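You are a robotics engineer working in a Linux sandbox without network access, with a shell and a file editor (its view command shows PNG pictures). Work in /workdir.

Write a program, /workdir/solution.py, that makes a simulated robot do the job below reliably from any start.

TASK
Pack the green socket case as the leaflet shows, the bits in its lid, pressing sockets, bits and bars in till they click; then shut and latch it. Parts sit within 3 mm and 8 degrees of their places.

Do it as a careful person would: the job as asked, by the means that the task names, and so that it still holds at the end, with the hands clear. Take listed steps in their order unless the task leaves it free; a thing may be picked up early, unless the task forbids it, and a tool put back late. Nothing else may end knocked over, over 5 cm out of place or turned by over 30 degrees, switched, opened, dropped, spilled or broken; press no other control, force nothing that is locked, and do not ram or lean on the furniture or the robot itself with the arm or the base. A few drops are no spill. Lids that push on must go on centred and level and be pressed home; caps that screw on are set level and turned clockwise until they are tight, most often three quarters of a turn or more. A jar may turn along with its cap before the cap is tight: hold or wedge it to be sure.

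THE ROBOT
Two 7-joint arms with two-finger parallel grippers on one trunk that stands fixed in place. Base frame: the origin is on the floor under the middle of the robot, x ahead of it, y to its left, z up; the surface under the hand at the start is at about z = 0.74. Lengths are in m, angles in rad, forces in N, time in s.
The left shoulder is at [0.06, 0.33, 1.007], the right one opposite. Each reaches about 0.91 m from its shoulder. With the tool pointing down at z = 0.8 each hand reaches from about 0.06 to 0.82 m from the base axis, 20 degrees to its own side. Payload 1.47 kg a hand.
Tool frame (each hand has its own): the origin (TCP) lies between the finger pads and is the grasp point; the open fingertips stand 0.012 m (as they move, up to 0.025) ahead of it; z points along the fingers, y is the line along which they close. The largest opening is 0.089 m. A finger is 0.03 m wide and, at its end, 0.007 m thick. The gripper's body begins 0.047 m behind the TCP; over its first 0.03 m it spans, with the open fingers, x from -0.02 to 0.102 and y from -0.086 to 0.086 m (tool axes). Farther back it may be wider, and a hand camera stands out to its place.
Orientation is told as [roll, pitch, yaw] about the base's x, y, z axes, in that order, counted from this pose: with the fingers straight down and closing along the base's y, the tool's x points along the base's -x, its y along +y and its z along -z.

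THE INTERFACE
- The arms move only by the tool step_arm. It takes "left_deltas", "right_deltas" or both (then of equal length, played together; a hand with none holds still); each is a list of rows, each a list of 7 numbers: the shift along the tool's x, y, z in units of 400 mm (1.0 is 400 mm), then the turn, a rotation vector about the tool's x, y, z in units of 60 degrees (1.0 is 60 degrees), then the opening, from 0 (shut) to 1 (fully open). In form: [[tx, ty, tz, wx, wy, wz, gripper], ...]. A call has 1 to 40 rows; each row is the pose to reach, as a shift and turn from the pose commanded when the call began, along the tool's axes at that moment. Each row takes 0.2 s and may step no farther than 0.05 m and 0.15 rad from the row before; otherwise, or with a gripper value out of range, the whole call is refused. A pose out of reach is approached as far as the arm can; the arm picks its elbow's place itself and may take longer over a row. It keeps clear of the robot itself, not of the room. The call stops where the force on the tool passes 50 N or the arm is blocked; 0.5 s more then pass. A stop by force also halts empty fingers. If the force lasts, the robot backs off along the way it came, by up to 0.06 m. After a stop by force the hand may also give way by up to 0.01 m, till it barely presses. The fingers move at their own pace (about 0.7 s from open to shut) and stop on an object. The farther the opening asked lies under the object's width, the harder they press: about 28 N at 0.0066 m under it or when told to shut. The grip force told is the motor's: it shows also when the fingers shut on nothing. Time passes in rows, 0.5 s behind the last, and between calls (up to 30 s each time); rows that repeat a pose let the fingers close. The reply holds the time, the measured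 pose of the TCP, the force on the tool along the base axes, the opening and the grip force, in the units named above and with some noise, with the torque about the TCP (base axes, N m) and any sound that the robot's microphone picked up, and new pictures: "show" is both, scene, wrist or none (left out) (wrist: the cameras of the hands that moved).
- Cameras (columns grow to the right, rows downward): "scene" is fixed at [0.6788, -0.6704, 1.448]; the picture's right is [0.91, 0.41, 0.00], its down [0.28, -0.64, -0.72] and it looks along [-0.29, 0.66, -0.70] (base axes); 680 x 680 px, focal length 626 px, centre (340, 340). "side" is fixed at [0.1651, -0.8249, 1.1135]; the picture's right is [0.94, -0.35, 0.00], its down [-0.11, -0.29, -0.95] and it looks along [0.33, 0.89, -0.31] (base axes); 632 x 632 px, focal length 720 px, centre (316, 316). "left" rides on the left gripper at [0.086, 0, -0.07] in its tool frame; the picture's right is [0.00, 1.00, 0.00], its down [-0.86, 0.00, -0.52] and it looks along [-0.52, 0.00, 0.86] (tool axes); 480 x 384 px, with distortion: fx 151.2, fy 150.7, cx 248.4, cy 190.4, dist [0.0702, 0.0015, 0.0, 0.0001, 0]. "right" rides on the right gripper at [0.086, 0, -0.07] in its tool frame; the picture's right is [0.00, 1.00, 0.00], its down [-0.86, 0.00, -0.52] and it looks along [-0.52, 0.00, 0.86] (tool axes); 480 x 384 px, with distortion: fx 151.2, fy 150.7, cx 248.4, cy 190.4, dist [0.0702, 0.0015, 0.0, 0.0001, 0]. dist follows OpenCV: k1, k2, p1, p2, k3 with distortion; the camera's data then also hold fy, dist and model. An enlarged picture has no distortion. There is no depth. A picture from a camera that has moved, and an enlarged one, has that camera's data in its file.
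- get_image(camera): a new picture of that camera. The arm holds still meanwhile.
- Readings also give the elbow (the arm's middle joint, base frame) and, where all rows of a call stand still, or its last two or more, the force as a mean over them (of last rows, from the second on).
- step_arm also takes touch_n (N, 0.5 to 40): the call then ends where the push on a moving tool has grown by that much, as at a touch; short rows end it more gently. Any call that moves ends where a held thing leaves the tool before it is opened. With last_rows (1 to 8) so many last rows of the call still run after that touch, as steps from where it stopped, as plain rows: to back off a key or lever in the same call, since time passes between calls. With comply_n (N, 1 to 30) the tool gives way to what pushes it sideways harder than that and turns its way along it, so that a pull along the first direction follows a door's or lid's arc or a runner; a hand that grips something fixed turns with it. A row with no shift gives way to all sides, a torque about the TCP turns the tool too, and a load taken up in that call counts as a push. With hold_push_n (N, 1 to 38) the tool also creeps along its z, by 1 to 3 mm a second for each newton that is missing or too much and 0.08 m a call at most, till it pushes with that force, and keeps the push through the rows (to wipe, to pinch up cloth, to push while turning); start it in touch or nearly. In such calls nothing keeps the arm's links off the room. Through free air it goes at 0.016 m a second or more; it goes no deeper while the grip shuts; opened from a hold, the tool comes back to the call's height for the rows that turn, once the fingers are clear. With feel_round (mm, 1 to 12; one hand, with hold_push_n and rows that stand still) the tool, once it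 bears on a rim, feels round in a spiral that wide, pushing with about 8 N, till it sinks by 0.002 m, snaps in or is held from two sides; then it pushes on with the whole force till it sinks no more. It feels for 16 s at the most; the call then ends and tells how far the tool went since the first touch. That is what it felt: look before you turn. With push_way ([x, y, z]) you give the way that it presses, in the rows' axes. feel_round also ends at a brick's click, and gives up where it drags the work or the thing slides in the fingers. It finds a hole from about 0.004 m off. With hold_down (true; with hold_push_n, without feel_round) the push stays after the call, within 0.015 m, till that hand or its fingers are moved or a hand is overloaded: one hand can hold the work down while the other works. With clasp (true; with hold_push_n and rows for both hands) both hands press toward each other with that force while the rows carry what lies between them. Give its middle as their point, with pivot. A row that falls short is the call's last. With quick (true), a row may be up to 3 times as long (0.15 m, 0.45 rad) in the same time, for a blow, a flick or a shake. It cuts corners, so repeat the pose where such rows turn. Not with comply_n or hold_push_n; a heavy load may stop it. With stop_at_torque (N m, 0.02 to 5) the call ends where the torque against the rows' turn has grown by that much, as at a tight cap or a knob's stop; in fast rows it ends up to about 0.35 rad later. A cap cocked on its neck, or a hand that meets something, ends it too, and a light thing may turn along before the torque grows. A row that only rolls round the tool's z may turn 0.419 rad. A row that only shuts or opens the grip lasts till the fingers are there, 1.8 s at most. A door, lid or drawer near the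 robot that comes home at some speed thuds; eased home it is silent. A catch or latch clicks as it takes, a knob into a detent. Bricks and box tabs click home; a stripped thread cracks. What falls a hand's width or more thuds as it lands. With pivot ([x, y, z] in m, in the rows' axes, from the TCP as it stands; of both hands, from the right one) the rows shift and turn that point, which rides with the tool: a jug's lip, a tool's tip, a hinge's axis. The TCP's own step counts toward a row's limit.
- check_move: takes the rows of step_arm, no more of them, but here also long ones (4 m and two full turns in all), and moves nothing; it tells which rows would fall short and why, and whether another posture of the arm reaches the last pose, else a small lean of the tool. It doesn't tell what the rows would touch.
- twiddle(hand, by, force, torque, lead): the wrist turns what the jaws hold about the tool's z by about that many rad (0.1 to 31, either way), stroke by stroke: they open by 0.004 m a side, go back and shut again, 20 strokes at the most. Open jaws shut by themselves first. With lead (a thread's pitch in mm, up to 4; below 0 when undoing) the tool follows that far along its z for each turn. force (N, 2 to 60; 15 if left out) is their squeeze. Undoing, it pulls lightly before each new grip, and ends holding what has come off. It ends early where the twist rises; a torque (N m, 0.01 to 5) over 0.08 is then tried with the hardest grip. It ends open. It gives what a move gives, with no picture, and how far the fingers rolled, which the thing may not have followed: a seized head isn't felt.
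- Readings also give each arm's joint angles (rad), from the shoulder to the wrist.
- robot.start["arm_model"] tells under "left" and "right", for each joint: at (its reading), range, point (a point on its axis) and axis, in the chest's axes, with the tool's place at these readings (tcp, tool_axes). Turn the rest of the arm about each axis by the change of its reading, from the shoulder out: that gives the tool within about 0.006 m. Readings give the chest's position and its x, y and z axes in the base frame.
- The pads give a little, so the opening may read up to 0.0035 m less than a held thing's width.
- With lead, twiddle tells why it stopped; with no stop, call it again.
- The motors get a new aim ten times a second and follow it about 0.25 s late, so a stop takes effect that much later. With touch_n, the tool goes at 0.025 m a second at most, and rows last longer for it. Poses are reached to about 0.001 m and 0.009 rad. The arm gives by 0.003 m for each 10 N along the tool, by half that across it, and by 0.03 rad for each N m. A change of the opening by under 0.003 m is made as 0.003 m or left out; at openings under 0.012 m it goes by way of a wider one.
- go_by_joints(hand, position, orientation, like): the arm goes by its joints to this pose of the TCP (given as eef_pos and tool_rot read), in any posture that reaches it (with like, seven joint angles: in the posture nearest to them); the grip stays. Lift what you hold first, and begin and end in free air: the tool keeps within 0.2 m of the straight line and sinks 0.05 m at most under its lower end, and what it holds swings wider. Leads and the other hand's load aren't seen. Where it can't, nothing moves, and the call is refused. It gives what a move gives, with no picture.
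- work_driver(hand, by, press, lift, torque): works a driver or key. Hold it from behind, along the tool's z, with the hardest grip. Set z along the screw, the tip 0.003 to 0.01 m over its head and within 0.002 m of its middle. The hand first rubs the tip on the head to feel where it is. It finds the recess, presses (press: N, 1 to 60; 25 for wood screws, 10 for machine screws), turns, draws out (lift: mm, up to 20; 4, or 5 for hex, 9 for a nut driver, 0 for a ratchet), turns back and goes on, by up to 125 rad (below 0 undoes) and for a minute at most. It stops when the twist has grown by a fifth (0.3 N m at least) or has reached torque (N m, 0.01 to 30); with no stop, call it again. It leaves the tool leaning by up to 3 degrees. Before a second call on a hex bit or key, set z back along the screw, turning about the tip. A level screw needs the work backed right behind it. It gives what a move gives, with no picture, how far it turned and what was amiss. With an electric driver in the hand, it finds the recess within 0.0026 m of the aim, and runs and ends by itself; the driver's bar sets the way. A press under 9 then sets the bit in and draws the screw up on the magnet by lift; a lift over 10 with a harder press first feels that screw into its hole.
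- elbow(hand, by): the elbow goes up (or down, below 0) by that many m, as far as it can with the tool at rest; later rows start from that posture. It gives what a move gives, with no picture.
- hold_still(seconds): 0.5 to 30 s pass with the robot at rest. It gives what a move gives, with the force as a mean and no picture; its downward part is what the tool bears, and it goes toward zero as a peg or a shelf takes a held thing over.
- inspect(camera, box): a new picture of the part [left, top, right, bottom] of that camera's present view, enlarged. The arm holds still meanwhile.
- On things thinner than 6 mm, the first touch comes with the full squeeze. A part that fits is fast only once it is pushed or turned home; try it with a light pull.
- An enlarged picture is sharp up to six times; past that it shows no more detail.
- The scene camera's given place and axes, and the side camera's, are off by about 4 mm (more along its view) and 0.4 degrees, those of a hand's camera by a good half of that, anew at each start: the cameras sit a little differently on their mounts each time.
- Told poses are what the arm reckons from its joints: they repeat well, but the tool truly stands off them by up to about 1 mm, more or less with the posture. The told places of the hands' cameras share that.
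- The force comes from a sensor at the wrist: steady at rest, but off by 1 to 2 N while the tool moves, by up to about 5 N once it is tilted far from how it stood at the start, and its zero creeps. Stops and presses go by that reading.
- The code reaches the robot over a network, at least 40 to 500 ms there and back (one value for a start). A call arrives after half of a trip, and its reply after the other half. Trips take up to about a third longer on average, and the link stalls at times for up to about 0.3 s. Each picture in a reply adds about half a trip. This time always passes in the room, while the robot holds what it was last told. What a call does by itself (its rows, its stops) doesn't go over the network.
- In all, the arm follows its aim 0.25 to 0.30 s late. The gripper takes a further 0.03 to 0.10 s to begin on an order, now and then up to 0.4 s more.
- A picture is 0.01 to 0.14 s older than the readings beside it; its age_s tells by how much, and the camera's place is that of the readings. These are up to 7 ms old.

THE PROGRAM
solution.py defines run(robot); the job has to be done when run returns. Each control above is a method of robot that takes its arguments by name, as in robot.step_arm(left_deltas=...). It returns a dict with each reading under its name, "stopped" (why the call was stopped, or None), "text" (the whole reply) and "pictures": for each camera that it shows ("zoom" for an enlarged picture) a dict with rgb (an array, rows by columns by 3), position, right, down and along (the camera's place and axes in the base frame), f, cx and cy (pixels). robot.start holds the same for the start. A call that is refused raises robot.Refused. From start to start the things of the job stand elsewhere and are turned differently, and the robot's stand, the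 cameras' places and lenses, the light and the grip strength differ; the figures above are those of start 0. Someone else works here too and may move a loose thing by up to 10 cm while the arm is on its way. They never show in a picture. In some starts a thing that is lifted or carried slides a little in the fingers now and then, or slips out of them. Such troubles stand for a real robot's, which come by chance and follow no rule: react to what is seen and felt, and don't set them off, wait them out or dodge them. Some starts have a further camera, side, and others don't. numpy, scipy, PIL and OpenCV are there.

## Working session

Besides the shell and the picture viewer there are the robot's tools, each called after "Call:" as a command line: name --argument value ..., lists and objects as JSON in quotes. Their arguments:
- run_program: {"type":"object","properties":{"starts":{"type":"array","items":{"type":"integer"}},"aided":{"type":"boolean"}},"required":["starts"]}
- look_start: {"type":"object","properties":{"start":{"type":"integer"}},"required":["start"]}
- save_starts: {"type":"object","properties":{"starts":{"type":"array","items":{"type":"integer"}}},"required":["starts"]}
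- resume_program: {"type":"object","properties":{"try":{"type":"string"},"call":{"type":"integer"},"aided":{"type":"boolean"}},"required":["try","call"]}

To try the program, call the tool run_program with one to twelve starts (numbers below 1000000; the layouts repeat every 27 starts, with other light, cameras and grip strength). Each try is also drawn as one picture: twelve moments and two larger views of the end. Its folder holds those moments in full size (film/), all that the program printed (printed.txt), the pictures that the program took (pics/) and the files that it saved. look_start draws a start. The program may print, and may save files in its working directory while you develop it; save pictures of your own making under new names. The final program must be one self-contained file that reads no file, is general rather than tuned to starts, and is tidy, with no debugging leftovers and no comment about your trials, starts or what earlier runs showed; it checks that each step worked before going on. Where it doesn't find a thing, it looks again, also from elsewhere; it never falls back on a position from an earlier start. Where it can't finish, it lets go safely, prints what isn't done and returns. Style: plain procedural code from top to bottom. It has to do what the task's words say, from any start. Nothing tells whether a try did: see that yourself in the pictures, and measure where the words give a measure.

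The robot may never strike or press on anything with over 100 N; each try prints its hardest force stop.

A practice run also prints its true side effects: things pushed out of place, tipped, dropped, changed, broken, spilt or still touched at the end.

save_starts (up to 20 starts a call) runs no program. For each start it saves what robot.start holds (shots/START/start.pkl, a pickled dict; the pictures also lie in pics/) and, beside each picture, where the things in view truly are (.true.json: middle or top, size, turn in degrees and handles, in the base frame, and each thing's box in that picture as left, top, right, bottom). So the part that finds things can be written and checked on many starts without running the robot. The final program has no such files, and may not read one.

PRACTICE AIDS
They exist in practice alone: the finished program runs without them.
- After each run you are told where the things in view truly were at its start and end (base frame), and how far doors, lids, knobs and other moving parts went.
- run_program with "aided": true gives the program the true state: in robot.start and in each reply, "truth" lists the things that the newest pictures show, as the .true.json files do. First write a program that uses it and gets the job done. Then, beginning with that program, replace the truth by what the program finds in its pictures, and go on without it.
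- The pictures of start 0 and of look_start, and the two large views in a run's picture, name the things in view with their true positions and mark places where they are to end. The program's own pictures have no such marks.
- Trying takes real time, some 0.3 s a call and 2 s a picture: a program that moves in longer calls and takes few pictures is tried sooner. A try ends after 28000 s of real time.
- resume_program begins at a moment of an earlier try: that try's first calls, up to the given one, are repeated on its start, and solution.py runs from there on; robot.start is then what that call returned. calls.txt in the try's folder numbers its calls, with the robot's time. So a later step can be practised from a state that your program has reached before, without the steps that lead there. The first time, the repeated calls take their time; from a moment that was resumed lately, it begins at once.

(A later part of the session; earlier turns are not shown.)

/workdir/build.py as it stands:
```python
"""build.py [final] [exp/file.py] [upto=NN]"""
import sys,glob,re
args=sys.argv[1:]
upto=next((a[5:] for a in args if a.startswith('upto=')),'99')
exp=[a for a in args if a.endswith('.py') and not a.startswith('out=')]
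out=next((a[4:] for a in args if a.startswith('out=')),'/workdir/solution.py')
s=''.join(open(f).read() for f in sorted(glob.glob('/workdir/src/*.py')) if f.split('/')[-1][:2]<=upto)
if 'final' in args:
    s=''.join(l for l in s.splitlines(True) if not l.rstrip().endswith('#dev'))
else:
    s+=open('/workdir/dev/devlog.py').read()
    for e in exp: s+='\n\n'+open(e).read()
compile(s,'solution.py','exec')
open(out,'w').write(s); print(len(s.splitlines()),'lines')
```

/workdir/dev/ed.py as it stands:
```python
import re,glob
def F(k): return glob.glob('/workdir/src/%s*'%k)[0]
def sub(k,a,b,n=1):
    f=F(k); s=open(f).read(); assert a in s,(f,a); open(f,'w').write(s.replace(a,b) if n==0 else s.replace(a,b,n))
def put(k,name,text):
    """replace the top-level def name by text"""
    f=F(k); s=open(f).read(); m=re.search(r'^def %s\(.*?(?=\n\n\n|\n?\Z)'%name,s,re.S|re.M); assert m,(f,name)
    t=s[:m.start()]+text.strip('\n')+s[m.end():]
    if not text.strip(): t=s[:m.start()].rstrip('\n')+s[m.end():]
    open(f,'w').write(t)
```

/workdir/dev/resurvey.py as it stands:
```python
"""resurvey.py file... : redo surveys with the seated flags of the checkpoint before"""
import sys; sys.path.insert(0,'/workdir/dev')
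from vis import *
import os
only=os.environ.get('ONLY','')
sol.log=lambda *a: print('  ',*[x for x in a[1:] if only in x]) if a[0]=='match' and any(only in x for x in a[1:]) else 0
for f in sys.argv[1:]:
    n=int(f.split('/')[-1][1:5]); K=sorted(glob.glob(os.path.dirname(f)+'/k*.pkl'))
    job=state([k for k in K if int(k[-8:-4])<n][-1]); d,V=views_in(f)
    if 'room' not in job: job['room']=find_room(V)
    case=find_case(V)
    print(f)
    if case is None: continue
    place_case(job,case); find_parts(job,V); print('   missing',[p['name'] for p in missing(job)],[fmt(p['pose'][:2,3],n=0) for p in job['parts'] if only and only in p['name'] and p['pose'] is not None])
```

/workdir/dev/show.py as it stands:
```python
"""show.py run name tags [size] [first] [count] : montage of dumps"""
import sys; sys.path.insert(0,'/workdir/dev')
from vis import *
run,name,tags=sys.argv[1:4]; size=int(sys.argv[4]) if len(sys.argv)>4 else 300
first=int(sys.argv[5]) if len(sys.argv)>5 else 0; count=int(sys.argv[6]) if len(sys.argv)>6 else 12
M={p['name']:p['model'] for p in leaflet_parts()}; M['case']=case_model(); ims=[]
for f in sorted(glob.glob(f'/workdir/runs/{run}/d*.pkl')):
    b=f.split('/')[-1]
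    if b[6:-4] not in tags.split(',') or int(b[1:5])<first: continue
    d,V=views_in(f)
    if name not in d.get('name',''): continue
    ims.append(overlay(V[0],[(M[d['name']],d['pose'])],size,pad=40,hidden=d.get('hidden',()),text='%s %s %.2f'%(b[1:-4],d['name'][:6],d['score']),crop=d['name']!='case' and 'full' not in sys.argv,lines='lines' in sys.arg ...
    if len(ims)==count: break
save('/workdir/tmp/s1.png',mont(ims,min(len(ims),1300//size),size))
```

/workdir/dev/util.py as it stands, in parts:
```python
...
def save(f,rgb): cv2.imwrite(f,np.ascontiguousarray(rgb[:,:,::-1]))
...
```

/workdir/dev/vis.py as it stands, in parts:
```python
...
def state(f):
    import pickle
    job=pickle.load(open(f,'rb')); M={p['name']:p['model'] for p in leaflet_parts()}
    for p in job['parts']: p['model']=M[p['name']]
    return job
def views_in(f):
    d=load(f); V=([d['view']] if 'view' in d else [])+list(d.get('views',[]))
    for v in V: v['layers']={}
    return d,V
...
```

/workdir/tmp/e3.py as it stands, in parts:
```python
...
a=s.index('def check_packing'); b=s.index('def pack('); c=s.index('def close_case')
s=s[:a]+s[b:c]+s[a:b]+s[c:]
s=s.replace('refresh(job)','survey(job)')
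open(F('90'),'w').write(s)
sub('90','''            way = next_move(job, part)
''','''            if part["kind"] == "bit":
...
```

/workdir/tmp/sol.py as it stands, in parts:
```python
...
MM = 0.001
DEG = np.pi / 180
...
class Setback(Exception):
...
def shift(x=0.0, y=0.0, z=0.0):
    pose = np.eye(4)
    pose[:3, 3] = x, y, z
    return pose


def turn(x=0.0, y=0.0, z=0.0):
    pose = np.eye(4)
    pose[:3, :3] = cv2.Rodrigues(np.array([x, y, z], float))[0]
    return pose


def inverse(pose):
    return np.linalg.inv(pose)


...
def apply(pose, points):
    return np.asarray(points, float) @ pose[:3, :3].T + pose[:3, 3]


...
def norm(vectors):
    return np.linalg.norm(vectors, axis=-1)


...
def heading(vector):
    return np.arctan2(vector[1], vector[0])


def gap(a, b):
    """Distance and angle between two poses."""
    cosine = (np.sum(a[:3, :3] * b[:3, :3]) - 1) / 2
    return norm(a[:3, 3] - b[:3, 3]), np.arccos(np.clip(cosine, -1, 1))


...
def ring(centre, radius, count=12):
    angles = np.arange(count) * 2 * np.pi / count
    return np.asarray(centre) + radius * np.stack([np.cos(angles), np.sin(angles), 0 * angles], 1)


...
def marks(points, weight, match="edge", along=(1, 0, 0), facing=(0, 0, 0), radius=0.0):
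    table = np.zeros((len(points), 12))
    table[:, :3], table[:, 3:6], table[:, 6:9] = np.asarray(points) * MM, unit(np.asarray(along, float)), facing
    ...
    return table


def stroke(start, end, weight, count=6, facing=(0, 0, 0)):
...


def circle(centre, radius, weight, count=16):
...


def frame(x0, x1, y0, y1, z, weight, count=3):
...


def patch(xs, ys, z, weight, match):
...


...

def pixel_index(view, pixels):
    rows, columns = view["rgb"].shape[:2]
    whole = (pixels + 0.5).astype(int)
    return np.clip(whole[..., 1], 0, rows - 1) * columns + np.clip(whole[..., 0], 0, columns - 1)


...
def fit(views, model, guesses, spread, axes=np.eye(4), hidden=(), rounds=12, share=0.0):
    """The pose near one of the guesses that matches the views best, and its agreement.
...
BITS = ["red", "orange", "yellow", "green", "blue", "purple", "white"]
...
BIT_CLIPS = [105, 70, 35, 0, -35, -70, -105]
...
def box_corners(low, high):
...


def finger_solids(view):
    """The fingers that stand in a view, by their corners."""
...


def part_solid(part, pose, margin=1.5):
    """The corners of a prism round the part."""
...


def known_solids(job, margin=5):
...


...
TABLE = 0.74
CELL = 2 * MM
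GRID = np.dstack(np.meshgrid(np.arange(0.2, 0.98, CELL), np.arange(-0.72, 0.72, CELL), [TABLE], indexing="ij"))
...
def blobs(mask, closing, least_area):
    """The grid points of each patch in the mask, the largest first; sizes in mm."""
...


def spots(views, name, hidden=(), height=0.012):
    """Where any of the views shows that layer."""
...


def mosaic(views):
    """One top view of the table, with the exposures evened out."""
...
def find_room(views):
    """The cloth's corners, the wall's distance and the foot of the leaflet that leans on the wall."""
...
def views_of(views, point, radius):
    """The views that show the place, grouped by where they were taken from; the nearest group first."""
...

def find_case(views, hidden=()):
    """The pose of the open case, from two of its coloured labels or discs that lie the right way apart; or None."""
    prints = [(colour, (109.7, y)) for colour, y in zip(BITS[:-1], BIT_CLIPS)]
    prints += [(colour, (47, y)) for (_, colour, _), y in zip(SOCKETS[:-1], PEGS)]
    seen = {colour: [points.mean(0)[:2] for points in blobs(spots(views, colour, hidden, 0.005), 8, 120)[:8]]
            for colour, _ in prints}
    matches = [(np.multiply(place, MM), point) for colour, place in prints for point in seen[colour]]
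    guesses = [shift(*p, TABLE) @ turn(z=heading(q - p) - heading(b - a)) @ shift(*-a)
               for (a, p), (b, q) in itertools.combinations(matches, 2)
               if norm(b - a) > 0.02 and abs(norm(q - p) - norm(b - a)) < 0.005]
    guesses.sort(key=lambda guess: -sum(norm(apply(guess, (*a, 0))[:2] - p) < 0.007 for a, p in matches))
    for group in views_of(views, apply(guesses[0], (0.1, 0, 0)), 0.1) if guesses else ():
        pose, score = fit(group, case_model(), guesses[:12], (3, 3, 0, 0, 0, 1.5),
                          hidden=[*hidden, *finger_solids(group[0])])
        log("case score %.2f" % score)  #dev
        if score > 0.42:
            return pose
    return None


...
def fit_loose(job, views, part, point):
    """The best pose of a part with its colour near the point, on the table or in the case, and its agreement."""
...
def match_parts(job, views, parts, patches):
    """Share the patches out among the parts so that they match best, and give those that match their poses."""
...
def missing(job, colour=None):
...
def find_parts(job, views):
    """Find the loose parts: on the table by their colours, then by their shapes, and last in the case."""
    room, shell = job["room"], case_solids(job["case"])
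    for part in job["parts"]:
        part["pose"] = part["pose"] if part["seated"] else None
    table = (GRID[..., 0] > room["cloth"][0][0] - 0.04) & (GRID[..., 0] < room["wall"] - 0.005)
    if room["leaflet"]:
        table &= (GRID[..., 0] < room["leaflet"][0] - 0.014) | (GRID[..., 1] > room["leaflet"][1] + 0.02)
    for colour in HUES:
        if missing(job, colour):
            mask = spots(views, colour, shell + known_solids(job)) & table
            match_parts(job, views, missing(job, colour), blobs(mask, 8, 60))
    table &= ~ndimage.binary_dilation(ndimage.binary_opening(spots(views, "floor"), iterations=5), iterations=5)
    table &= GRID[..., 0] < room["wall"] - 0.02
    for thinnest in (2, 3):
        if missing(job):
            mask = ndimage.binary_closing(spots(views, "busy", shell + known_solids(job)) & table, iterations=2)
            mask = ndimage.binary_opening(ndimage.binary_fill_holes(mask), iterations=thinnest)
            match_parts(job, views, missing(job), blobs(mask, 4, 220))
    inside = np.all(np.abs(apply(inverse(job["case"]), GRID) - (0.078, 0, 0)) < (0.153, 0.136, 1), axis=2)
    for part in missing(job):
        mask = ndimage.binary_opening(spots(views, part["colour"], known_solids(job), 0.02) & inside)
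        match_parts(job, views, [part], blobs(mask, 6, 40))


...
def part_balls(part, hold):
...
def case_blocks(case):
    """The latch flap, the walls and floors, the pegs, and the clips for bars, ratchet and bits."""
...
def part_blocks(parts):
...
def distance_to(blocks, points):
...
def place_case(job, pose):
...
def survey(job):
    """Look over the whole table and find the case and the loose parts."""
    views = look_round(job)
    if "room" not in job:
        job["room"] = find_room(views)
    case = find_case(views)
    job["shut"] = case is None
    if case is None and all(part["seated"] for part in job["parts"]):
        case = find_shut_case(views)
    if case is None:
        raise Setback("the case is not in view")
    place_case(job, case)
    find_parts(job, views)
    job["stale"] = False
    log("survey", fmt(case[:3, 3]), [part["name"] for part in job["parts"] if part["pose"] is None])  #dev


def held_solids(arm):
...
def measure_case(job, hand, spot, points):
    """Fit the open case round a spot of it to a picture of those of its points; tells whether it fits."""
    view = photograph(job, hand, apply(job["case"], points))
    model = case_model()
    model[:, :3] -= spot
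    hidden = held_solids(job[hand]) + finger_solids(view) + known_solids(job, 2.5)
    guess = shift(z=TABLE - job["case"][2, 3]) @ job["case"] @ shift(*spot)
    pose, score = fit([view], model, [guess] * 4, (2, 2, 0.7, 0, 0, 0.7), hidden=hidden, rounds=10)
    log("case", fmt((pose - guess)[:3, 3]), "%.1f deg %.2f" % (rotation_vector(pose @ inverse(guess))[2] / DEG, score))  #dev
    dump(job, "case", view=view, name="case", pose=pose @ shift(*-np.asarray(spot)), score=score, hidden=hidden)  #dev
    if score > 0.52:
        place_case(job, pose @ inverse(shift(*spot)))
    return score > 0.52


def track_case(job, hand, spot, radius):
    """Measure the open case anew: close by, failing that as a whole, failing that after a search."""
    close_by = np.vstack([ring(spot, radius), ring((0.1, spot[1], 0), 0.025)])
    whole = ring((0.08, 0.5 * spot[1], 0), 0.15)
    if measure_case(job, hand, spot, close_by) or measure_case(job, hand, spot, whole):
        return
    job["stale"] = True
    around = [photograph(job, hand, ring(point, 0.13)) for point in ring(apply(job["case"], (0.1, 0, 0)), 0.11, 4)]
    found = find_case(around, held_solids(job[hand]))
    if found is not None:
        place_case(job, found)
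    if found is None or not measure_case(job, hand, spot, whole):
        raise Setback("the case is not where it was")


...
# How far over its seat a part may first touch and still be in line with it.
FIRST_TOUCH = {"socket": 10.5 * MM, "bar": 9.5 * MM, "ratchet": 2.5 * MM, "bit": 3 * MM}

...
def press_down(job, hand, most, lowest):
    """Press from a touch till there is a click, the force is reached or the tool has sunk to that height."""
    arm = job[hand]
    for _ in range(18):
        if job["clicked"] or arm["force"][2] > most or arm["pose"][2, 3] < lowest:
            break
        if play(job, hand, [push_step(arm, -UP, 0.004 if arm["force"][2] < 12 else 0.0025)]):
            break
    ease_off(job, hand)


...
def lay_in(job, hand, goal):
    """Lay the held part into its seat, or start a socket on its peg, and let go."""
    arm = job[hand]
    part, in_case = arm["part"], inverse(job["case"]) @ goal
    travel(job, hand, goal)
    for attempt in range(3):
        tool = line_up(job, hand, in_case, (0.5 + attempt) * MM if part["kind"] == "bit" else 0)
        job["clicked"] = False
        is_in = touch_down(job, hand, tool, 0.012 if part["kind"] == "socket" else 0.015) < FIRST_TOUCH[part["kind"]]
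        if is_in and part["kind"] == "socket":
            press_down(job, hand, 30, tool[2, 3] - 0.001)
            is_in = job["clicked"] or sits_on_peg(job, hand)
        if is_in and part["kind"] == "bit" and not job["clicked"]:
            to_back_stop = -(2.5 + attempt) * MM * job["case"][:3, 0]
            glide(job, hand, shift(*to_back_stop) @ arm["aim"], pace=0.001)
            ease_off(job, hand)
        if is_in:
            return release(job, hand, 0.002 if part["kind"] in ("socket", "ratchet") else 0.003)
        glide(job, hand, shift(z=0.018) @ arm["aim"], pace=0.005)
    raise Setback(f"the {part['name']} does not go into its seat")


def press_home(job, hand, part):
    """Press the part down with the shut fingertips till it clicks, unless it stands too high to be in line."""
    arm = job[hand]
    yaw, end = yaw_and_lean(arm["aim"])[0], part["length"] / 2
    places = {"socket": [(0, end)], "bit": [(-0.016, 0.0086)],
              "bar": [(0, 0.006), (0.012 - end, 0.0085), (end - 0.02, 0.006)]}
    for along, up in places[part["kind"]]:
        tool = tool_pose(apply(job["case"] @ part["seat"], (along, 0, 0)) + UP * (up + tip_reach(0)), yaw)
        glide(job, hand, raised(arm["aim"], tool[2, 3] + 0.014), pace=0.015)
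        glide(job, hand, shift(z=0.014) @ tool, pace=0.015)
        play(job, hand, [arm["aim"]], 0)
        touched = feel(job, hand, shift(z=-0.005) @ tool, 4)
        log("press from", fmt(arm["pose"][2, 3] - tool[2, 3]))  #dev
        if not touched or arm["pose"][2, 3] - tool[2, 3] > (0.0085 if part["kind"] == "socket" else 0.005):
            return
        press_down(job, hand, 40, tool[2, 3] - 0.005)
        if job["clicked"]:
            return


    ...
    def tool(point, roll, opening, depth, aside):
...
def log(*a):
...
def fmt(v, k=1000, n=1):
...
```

View /workdir/tmp/s1.png

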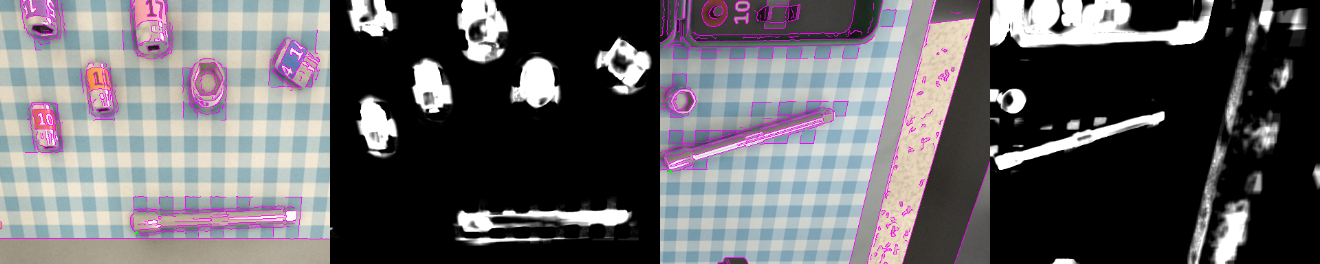

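```bash
cd /workdir && cat > tmp/b5.py <<'EOF'
import sys; sys.path.insert(0,'/workdir/dev')
from vis import *
import os
sol.log=lambda *a:0
ims=[]
for f in sys.argv[1:]:
    f=f'/workdir/runs/{f}_survey.pkl'; n=int(f.split('/')[-1][1:5]); K=sorted(glob.glob(os.path.dirname(f)+'/k*.pkl'))
    job=state([k for k in K if int(k[-8:-4])<n][-1]); d,V=views_in(f)
    if 'room' not in job: job['room']=find_room(V)
    place_case(job,find_case(V)); calls=[]
    def spy(job,views,parts,patches):
        if parts[0]['colour']=='white': calls.append(patches)
        match_parts(job,views,parts,patches)
    sol.match_parts=spy; find_parts(job,V); print([p['name'] for p in missing(job)])
    top=np.uint8(np.clip(mosaic(V)['rgb'],0,255)); a=top.copy()
    fl=ndimage.binary_dilation(ndimage.binary_opening(spots(V, "floor"), iterations=5), iterations=5)
    a[fl]=a[fl]//2+(100,0,0)
    for i,pts in enumerate(calls[0]):
        ij=np.round((pts[:,:2]-GRID[0,0,:2])/CELL).astype(int); a[ij[:,0],ij[:,1]]=(0,255,0) if i<14 else (0,0,255)
    ims+=[top[::-1,::-1][:,40:-40],a[::-1,::-1][:,40:-40]]
save('/workdir/tmp/s1.png',np.vstack([np.hstack(ims[i:i+2]) for i in range(0,len(ims),2)]))
EOF
timeout 300 python3 tmp/b5.py 018_start118/d0040 018_start113/d1427
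```

```text
[]
[]Traceback (most recent call last):
  File "/workdir/tmp/b5.py", line 18, in <module>
    for i,pts in enumerate(calls[0]):
                           ~~~~~^^^
IndexError: list index out of range
```

View /workdir/tmp/s1.png

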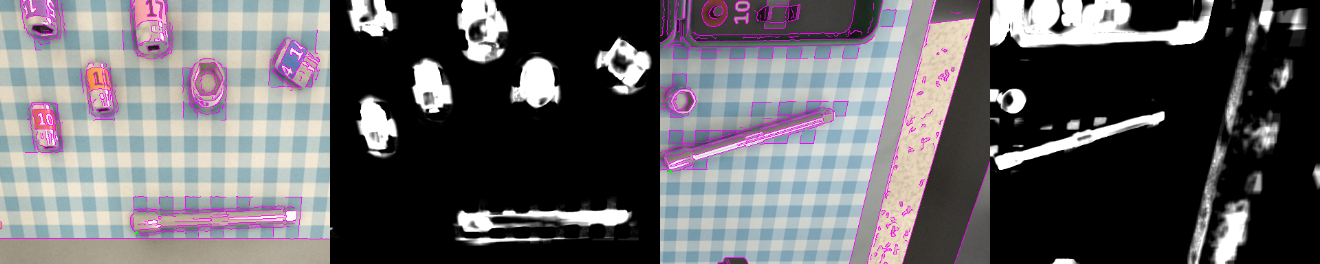

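```bash
cd /workdir && sed -i "s/if parts\[0\]\['colour'\]=='white'/if parts[-1]['colour']=='white'/" tmp/b5.py && timeout 300 python3 tmp/b5.py 018_start118/d0040 018_start113/d1427
```

```text
[]
[]
```

View /workdir/tmp/s1.png

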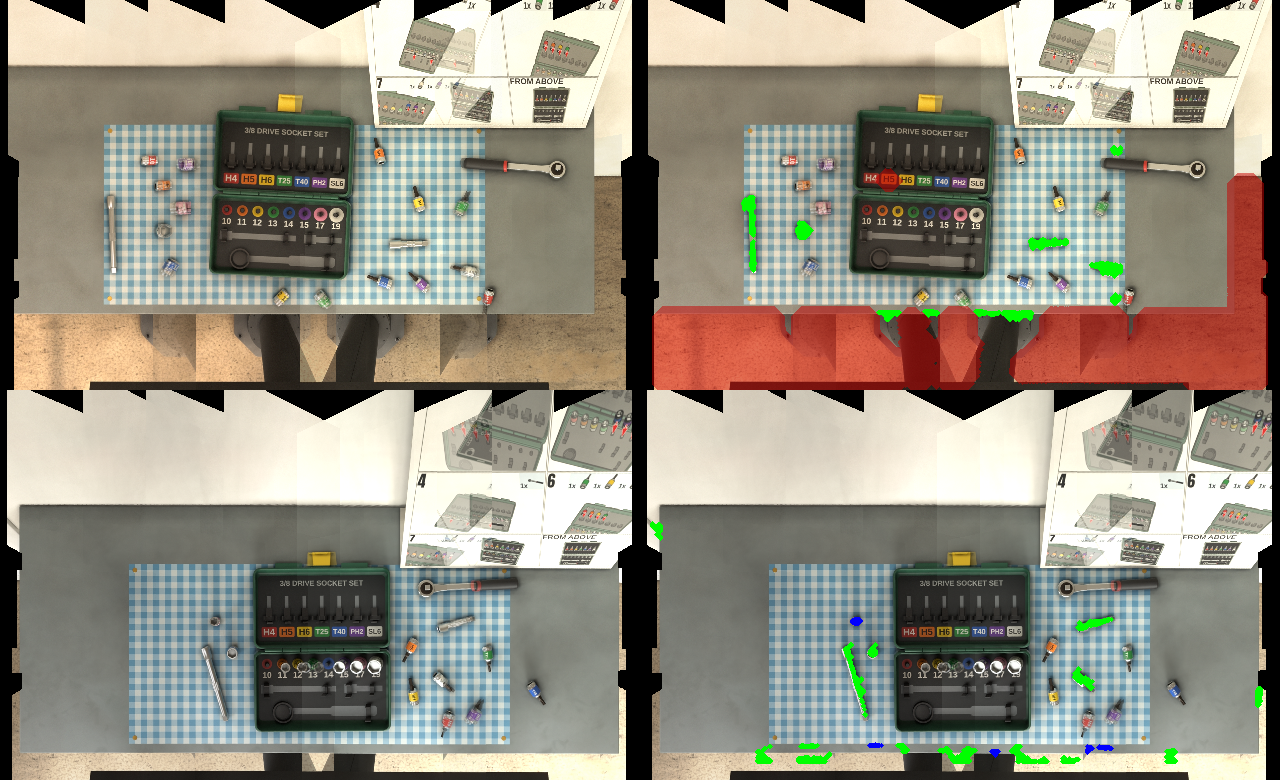

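```bash
cd /workdir && cat > tmp/e7.py <<'EOF'
import sys; sys.path.insert(0,'/workdir/dev')
from ed import *
put('45','match_parts','''
def middles(mask, closing, least_area):
    return [(points.min(0) + points.max(0)) / 2 for points in blobs(mask, closing, least_area)]


def match_parts(job, views, parts, places):
    """Share the places out among the parts so that they match best, and give those that match their poses."""
    scores, poses = np.full((len(parts), min(len(places), 18)), 0.45), {}
    solid = case_blocks(job["case"])[3:9] + part_blocks(job["parts"])
    for i, j in np.ndindex(*scores.shape):
        for group in views_of(views, places[j], parts[i]["length"] / 2)[:2]:
            pose, score = fit_loose(job, group, parts[i], places[j])
            score -= 0.1 * sum(norm(pose[:3, 3] - place) < 0.02 for place in parts[i]["not at"])
            if score > scores[i, j] and distance_to(solid, part_balls(parts[i], pose)[:, :3]).min() > 0.002:
                scores[i, j], poses[i, j] = score, pose
    for i, j in zip(*optimize.linear_sum_assignment(-(scores - 0.45) ** 2)):
        parts[i]["pose"] = poses.get((i, j))
    log("match", *["%s %s" % (p["name"], fmt(np.where(s > .45, s, 0), 100, 0)) for p, s in zip(parts, scores)])  #dev
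''')
sub('45','missing(job, colour), blobs(mask, 8, 60))','missing(job, colour), middles(mask, 8, 60))')
sub('45','[part], blobs(mask, 6, 40))','[part], middles(mask, 6, 40))')
sub('45','''    for thinnest in (2, 3):
        if missing(job):
            mask = ndimage.binary_closing(spots(views, "busy", shell + known_solids(job)) & table, iterations=2)
            mask = ndimage.binary_opening(ndimage.binary_fill_holes(mask), iterations=thinnest)
            match_parts(job, views, missing(job), blobs(mask, 4, 220))
''','''    clear_of_edges = table & np.all((GRID > low - (0.008, 0.18, 1)) & (GRID < high + 0.18), axis=2)
    for region, thinnest in [(clear_of_edges, 2), (table, 3)]:
        if missing(job):
            mask = ndimage.binary_closing(spots(views, "busy", shell + known_solids(job)) & region, iterations=2)
            mask = ndimage.binary_opening(ndimage.binary_fill_holes(mask), iterations=thinnest)
            match_parts(job, views, missing(job), middles(mask, 4, 220))
''')
sub('45','''    table = (GRID[..., 0] > room["cloth"][0][0] - 0.04) &''','''    low, high = room["cloth"]
    table = (GRID[..., 0] > low[0] - 0.04) &''')
EOF
python3 tmp/e7.py; grep -n "move ratchet" -A3 runs/018_start110/log.txt | grep "#" | cut -c1-30 | head -3;  timeout 200 python3 dev/show.py 018_start110 "" case,held 430 605 6 full
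```

```text
627-[1717]    #608 t1035 l n1 
628-[1721]    #609 t1041 l n0 
629-[1722]    #610 t1042 l n1 
```

View /workdir/tmp/s1.png

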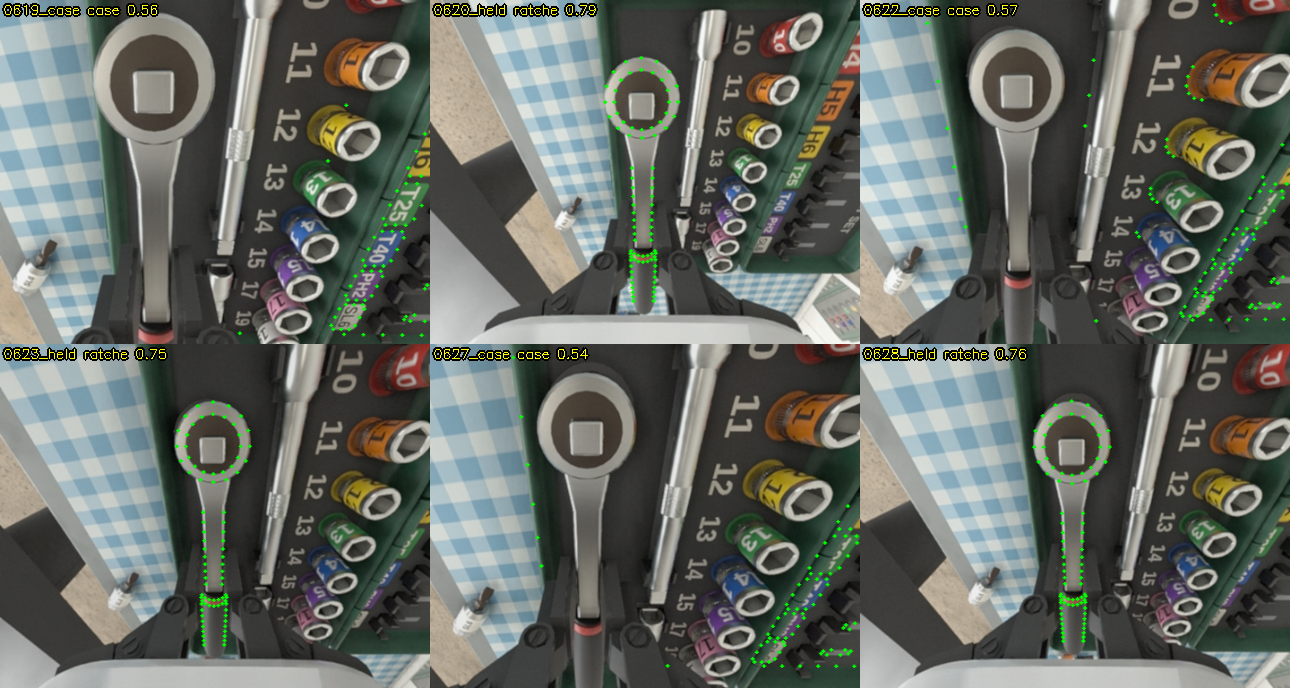

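```bash
cd /workdir && cat > tmp/e8.py <<'EOF'
import sys; sys.path.insert(0,'/workdir/dev')
from ed import *
sub('35','''def pixel_index(''','''def placed(model, pose, scale=1.0):
    """The model moved to the pose, with its weights scaled."""
    directions = model[:, 3:9].reshape(-1, 2, 3) @ pose[:3, :3].T
    return np.hstack([apply(pose, model[:, :3]), directions.reshape(-1, 6), model[:, 9:] * (1, 1, scale)])


def pixel_index(''')
put('40','case_model','''
def seat_marks(part):
    """What shows at a part's place in the case: the part itself, or what is printed there."""
    x, y, _ = part["seat"][:3, 3] / MM
    end, half = part["length"] / MM / 2, part["width"] / MM / 2
    if part["seated"]:
        return placed(part["model"][part["model"][:, 11] > 0], part["seat"], 0.2)
    if part["kind"] == "socket":
        return np.vstack([circle((x, y, 5), half + 1.6, 1.5), marks(ring((x, y, 5), half - 0.5, 6), 0.7, part["colour"])])
    if part["kind"] == "bit":
        return frame(157, 181, y - 3.7, y + 3.7, 5, 0.7, 2)
    stretches = [(6.2, 55, -15), (10.2, -23, -80)] if part["kind"] == "ratchet" else [(5.7, y + end - 26, y - end + 30)]
    rows = [stroke((x + side, y0, 5), (x + side, y1, 5), 0.5) for half, y0, y1 in stretches for side in (half, -half)]
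    return np.vstack([*rows, stroke((x - 4, y - end, 5), (x + 4, y - end, 5), 0.3, 2)])


def case_model(parts):
    rows = [patch(np.linspace(-55, 215, 10), (-133, 133), 27, 1, "shell"),
            patch((-72, 72, 84, 228), np.linspace(-110, 110, 6), 27, 1, "shell"), *map(seat_marks, parts)]
    for y, colour in zip(BIT_CLIPS, BITS):
        rows += [frame(99.7, 119.7, y - 15, y + 15, 5, 1.5), patch((101.5, 118), (y - 10, y + 10), 5, 0.7, colour)]
    for side, (inset, z) in itertools.product((1, -1), [(1.1, 27), (9.5, 5)]):
        x, y = 78 + side * (153 - inset), side * (136 - inset)
        rows += [stroke((middle - 50, y, z), (middle + 50, y, z), 0.4, 6, (0, -side, 0)) for middle in (0, 156)]
        if x < 0 or z == 5:
            rows += [stroke((x, -110, z), (x, 110, z), 0.8, 12, (-side, 0, 0.3))]
    return np.vstack(rows)
''')
sub('45','def find_case(views, hidden=()):','def find_case(job, views, hidden=()):')
sub('45','fit(group, case_model(), ','fit(group, case_model(job["parts"]), ')
sub('55','case = find_case(views)','case = find_case(job, views)')
sub('55','find_case(around,','find_case(job, around,')
sub('55','''    model = case_model()
    model[:, :3] -= spot
    hidden = held_solids(job[hand]) + finger_solids(view) + known_solids(job, 2.5)
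''','''    model = placed(case_model(job["parts"]), inverse(shift(*spot)))
    hinge = apply(job["case"], box_corners((70, -136, 5), (86, 136, 27)))
    hidden = [hinge, *held_solids(job[hand]), *finger_solids(view)]
''')
put('40','known_solids','''
def known_solids(job):
    return [part_solid(part, part["pose"], 5) for part in job["parts"] if part["pose"] is not None]
''')
sub('75','"ratchet": 2.5 * MM','"ratchet": 5.5 * MM')
sub('75','''            press_down(job, hand, 30, tool[2, 3] - 0.001)
''','''            press_down(job, hand, 10, tool[2, 3] + 0.004)
''')
sub('75','''        if is_in and part["kind"] == "bit" and not''','''        if is_in and part["kind"] == "ratchet":
            press_down(job, hand, 6, tool[2, 3] + 0.0005)
        if is_in and part["kind"] == "bit" and not''')
sub('75','0.004 if arm["force"][2] < 12 else 0.0025','0.004 if arm["force"][2] < most / 3 else 0.0025')
sub('75','(0.0085 if part["kind"] == "socket" else 0.005)','(0.0095 if part["kind"] == "socket" else 0.005)')
EOF
python3 tmp/e8.py; sed -i 's/find_case(V)/find_case(job,V)/' dev/resurvey.py tmp/b5.py; sed -i "s/M\['case'\]=case_model()/M['case']=case_model(leaflet_parts())/" dev/show.py; cat > tmp/c10.py <<'EOF'
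import sys; sys.path.insert(0,'/workdir/dev')
from vis import *
import os
run=sys.argv[1]; K=sorted(glob.glob(f'/workdir/runs/{run}/k*.pkl')); last=None; ims=[]
for f in sorted(glob.glob(f'/workdir/runs/{run}/d*_case.pkl')):
    n=int(f.split('/')[-1][1:5]); k=[k for k in K if int(k[-8:-4])<n][-1]; job=state(k); d,V=views_in(f); v=V[0]
    if n<int(sys.argv[2]): continue
    nk=sum(p['pose'] is not None for p in job['parts'])
    hid=d['hidden']; i=[len(h) for h in hid].index(8); hid=hid[:i+4]
    spot=apply(inverse(d['pose']),v['tool'][:3,3])*(1,1,0)
    m=placed(case_model(job['parts']),inverse(shift(*spot))); hid=[apply(d['pose'], box_corners((70, -136, 5), (86, 136, 27)))]+hid
    g=shift(z=TABLE-d['pose'][2,3])@d['pose']@shift(*spot); R=[]
    for e in (1,-1):
        p,s=fit([v],m,[g@shift(.0015*e,-.0015*e)@turn(z=.5*e*DEG)]*4,(2,2,.7,0,0,.7),hidden=hid,rounds=10); R.append((p,s))
    if k!=last: print('--',sum(p['seated'] for p in job['parts']))
    last=k; p,s=R[0]; c=p@inverse(shift(*spot))
    print(n,'%.2f->%.2f'%(d['score'],s),fmt((inverse(g)@p)[:3,3]),'rep %.1f'%(gap(R[0][0],R[1][0])[0]*1000),'yaw %.2f->%.2f %.2f'%(heading(d['pose'][:,0])/DEG,heading(p[:,0])/DEG,heading(R[1][0][:,0])/DEG),fmt(c[:2,3]))
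EOF
timeout 400 python3 tmp/c10.py 018_start110 280
```

```text
-- 4
289 0.87->0.85 (-0.0 -0.1 -0.4) rep 0.1 yaw -6.07->-5.99 -6.07 (471.4 115.0)
292 0.85->0.84 (-0.0 -0.0 -0.3) rep 0.0 yaw -6.05->-5.96 -5.94 (471.2 115.2)
-- 5
329 0.86->0.84 (-0.1 -0.1 -0.3) rep 0.3 yaw -6.29->-6.15 -6.29 (469.7 115.8)
332 0.86->0.84 (0.1 0.0 -0.3) rep 0.4 yaw -6.24->-6.21 -6.24 (469.7 116.1)
346 0.85->0.84 (-0.0 -0.1 -0.3) rep 0.1 yaw -6.65->-6.68 -6.67 (468.5 117.1)
-- 6
385 0.86->0.84 (0.0 0.0 -0.4) rep 0.1 yaw -6.70->-6.71 -6.75 (468.3 116.9)
388 0.82->0.82 (-0.0 -0.0 -0.5) rep 0.1 yaw -6.74->-6.65 -6.71 (468.4 117.1)
-- 7
410 0.80->0.78 (0.0 0.0 -0.4) rep 0.2 yaw -6.82->-6.82 -6.90 (467.6 117.5)
413 0.74->0.72 (0.1 -0.0 -0.3) rep 0.2 yaw -6.76->-6.66 -6.72 (467.6 117.2)
-- 8
435 0.78->0.70 (-0.3 0.3 0.2) rep 0.1 yaw -6.87->-6.74 -6.70 (468.1 116.4)
438 0.66->0.64 (-0.8 -1.1 0.4) rep 0.4 yaw -7.30->-6.58 -6.80 (468.5 116.1)
-- 9
521 0.82->0.70 (-0.3 0.4 -0.2) rep 0.1 yaw -6.93->-7.21 -7.20 (467.5 118.0)
-- 9
590 0.79->0.71 (-0.1 -0.2 -0.2) rep 0.2 yaw -6.90->-6.84 -6.83 (467.1 116.1)
593 0.66->0.68 (-0.3 -0.0 -0.2) rep 0.2 yaw -6.93->-7.03 -6.94 (467.2 116.5)
-- 10
619 0.56->0.58 (-1.2 -2.1 0.3) rep 0.1 yaw -7.87->-7.12 -7.12 (467.2 116.2)
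622 0.57->0.58 (0.2 0.2 -0.0) rep 0.1 yaw -6.92->-7.04 -7.05 (466.7 116.2)
627 0.54->0.58 (-0.5 0.4 0.0) rep 1.2 yaw -7.08->-7.06 -7.05 (467.4 115.9)
632 0.54->0.56 (-1.1 0.5 0.3) rep 1.0 yaw -6.97->-6.94 -7.31 (467.1 116.0)
-- 10
656 0.56->0.65 (-0.8 0.5 0.4) rep 0.0 yaw -6.80->-6.93 -6.93 (467.4 116.6)
659 0.50->0.61 (-0.5 -0.2 -0.2) rep 0.8 yaw -6.93->-6.96 -6.82 (467.9 116.5)
660 0.56->0.63 (-0.8 0.0 0.0) rep 0.0 yaw -6.88->-6.83 -6.82 (467.7 116.3)
665 0.57->0.64 (-0.7 -0.1 0.1) rep 0.0 yaw -6.93->-6.91 -6.92 (467.6 116.6)
670 0.54->0.63 (-0.7 -0.6 -0.2) rep 0.3 yaw -6.85->-6.83 -6.86 (467.9 115.7)
-- 10
692 0.52->0.65 (-1.9 0.5 0.5) rep 0.3 yaw -6.86->-6.77 -6.84 (467.3 116.7)
697 0.51->0.61 (-1.2 0.0 0.5) rep 0.6 yaw -6.97->-6.85 -6.93 (467.6 116.6)
698 0.55->0.63 (-0.4 -0.6 0.0) rep 0.6 yaw -6.95->-6.87 -6.90 (468.1 116.0)
704 0.55->0.63 (-0.1 -0.3 -0.2) rep 0.2 yaw -7.00->-6.93 -6.97 (468.1 116.2)
707 0.48->0.61 (-0.8 -0.2 0.3) rep 0.3 yaw -7.10->-6.83 -6.84 (467.6 116.9)
708 0.51->0.62 (-0.4 0.0 -0.3) rep 0.0 yaw -7.07->-6.77 -6.77 (468.1 116.7)
713 0.51->0.62 (-0.5 0.5 -0.3) rep 0.7 yaw -6.65->-6.79 -6.89 (468.1 116.6)
-- 10
771 0.55->0.65 (-1.1 -0.6 0.2) rep 0.4 yaw -7.15->-6.98 -6.98 (467.8 116.4)
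774 0.50->0.62 (-1.0 -0.8 0.3) rep 0.5 yaw -7.15->-6.88 -6.94 (467.6 116.7)
775 0.53->0.62 (-0.7 0.2 0.1) rep 0.2 yaw -6.85->-6.87 -6.86 (467.7 116.4)
780 0.56->0.64 (-0.8 0.0 0.1) rep 0.1 yaw -6.85->-6.86 -6.83 (467.7 116.3)
787 0.52->0.65 (-2.3 -0.6 0.1) rep 0.2 yaw -7.26->-6.94 -6.91 (468.0 116.1)
788 0.58->0.67 (-0.8 -0.4 0.3) rep 0.0 yaw -7.05->-6.89 -6.88 (468.0 116.0)
-- 11
799 0.72->0.69 (-0.4 -0.2 -0.5) rep 0.9 yaw -6.98->-7.04 -6.90 (467.1 116.4)
802 0.68->0.63 (-0.1 0.1 0.3) rep 0.0 yaw -7.00->-6.90 -6.94 (467.5 116.5)
-- 12
828 0.75->0.66 (0.2 -0.0 -0.1) rep 0.0 yaw -6.91->-6.95 -6.97 (466.7 116.6)
831 0.71->0.64 (-0.0 0.1 -0.2) rep 0.1 yaw -6.95->-6.83 -6.87 (466.9 116.6)
-- 13
858 0.76->0.64 (-0.0 0.1 -0.4) rep 0.0 yaw -6.89->-6.81 -6.86 (466.5 116.4)
861 0.74->0.63 (-0.0 -0.0 -0.2) rep 0.1 yaw -6.94->-6.93 -6.93 (466.4 116.6)
-- 14
891 0.74->0.63 (-0.0 0.1 0.2) rep 0.2 yaw -6.84->-6.98 -7.07 (465.6 117.6)
895 0.71->0.59 (-0.3 -0.1 0.1) rep 0.3 yaw -7.08->-7.12 -7.20 (465.7 117.8)
-- 15
925 0.76->0.64 (-0.0 0.0 -0.1) rep 0.0 yaw -6.88->-6.84 -6.81 (466.1 116.2)
928 0.72->0.61 (-0.2 -0.1 -0.4) rep 0.1 yaw -6.90->-6.84 -6.85 (466.0 116.4)
-- 16
959 0.77->0.69 (0.0 -0.1 -0.3) rep 0.1 yaw -6.97->-7.00 -6.98 (467.4 117.5)
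962 0.77->0.69 (0.1 -0.2 -0.4) rep 0.3 yaw -6.97->-6.93 -6.91 (467.1 117.5)
967 0.76->0.69 (-0.1 0.1 -0.4) rep 0.3 yaw -7.01->-6.81 -7.10 (467.2 117.2)
970 0.76->0.68 (-0.1 -0.0 -0.4) rep 0.1 yaw -6.97->-6.85 -6.92 (466.9 117.2)
-- 17
1001 0.65->0.56 (-0.2 0.1 -0.6) rep 0.7 yaw -6.91->-6.89 -7.30 (465.5 116.8)
1004 0.54->0.54 (0.6 -0.2 -0.1) rep 1.0 yaw -7.03->-7.09 -7.24 (466.4 116.9)
-- 18
1028 0.60->0.61 (-1.0 -0.0 -0.6) rep 0.2 yaw -6.91->-6.88 -6.86 (467.6 117.2)
1031 0.77->0.63 (-0.7 0.5 -0.4) rep 0.3 yaw -6.71->-6.66 -6.65 (465.8 116.8)
1033 0.80->0.63 (-0.7 0.7 -0.4) rep 0.1 yaw -7.03->-6.78 -6.75 (466.1 116.9)
```

```bash
cd /workdir; ls; wc -l src/*
```

```text
build.py
dev
exp
pics
runs
shots
solution.py
src
start0
tmp
   92 src/10_geometry.py
  121 src/20_arm.py
  120 src/30_pictures.py
  119 src/35_fit.py
  164 src/40_things.py
  194 src/45_finding.py
  211 src/50_clear.py
  130 src/55_looking.py
  163 src/60_planning.py
  127 src/70_handling.py
  144 src/75_seating.py
  187 src/80_closing.py
  108 src/90_main.py
 1880 total
```

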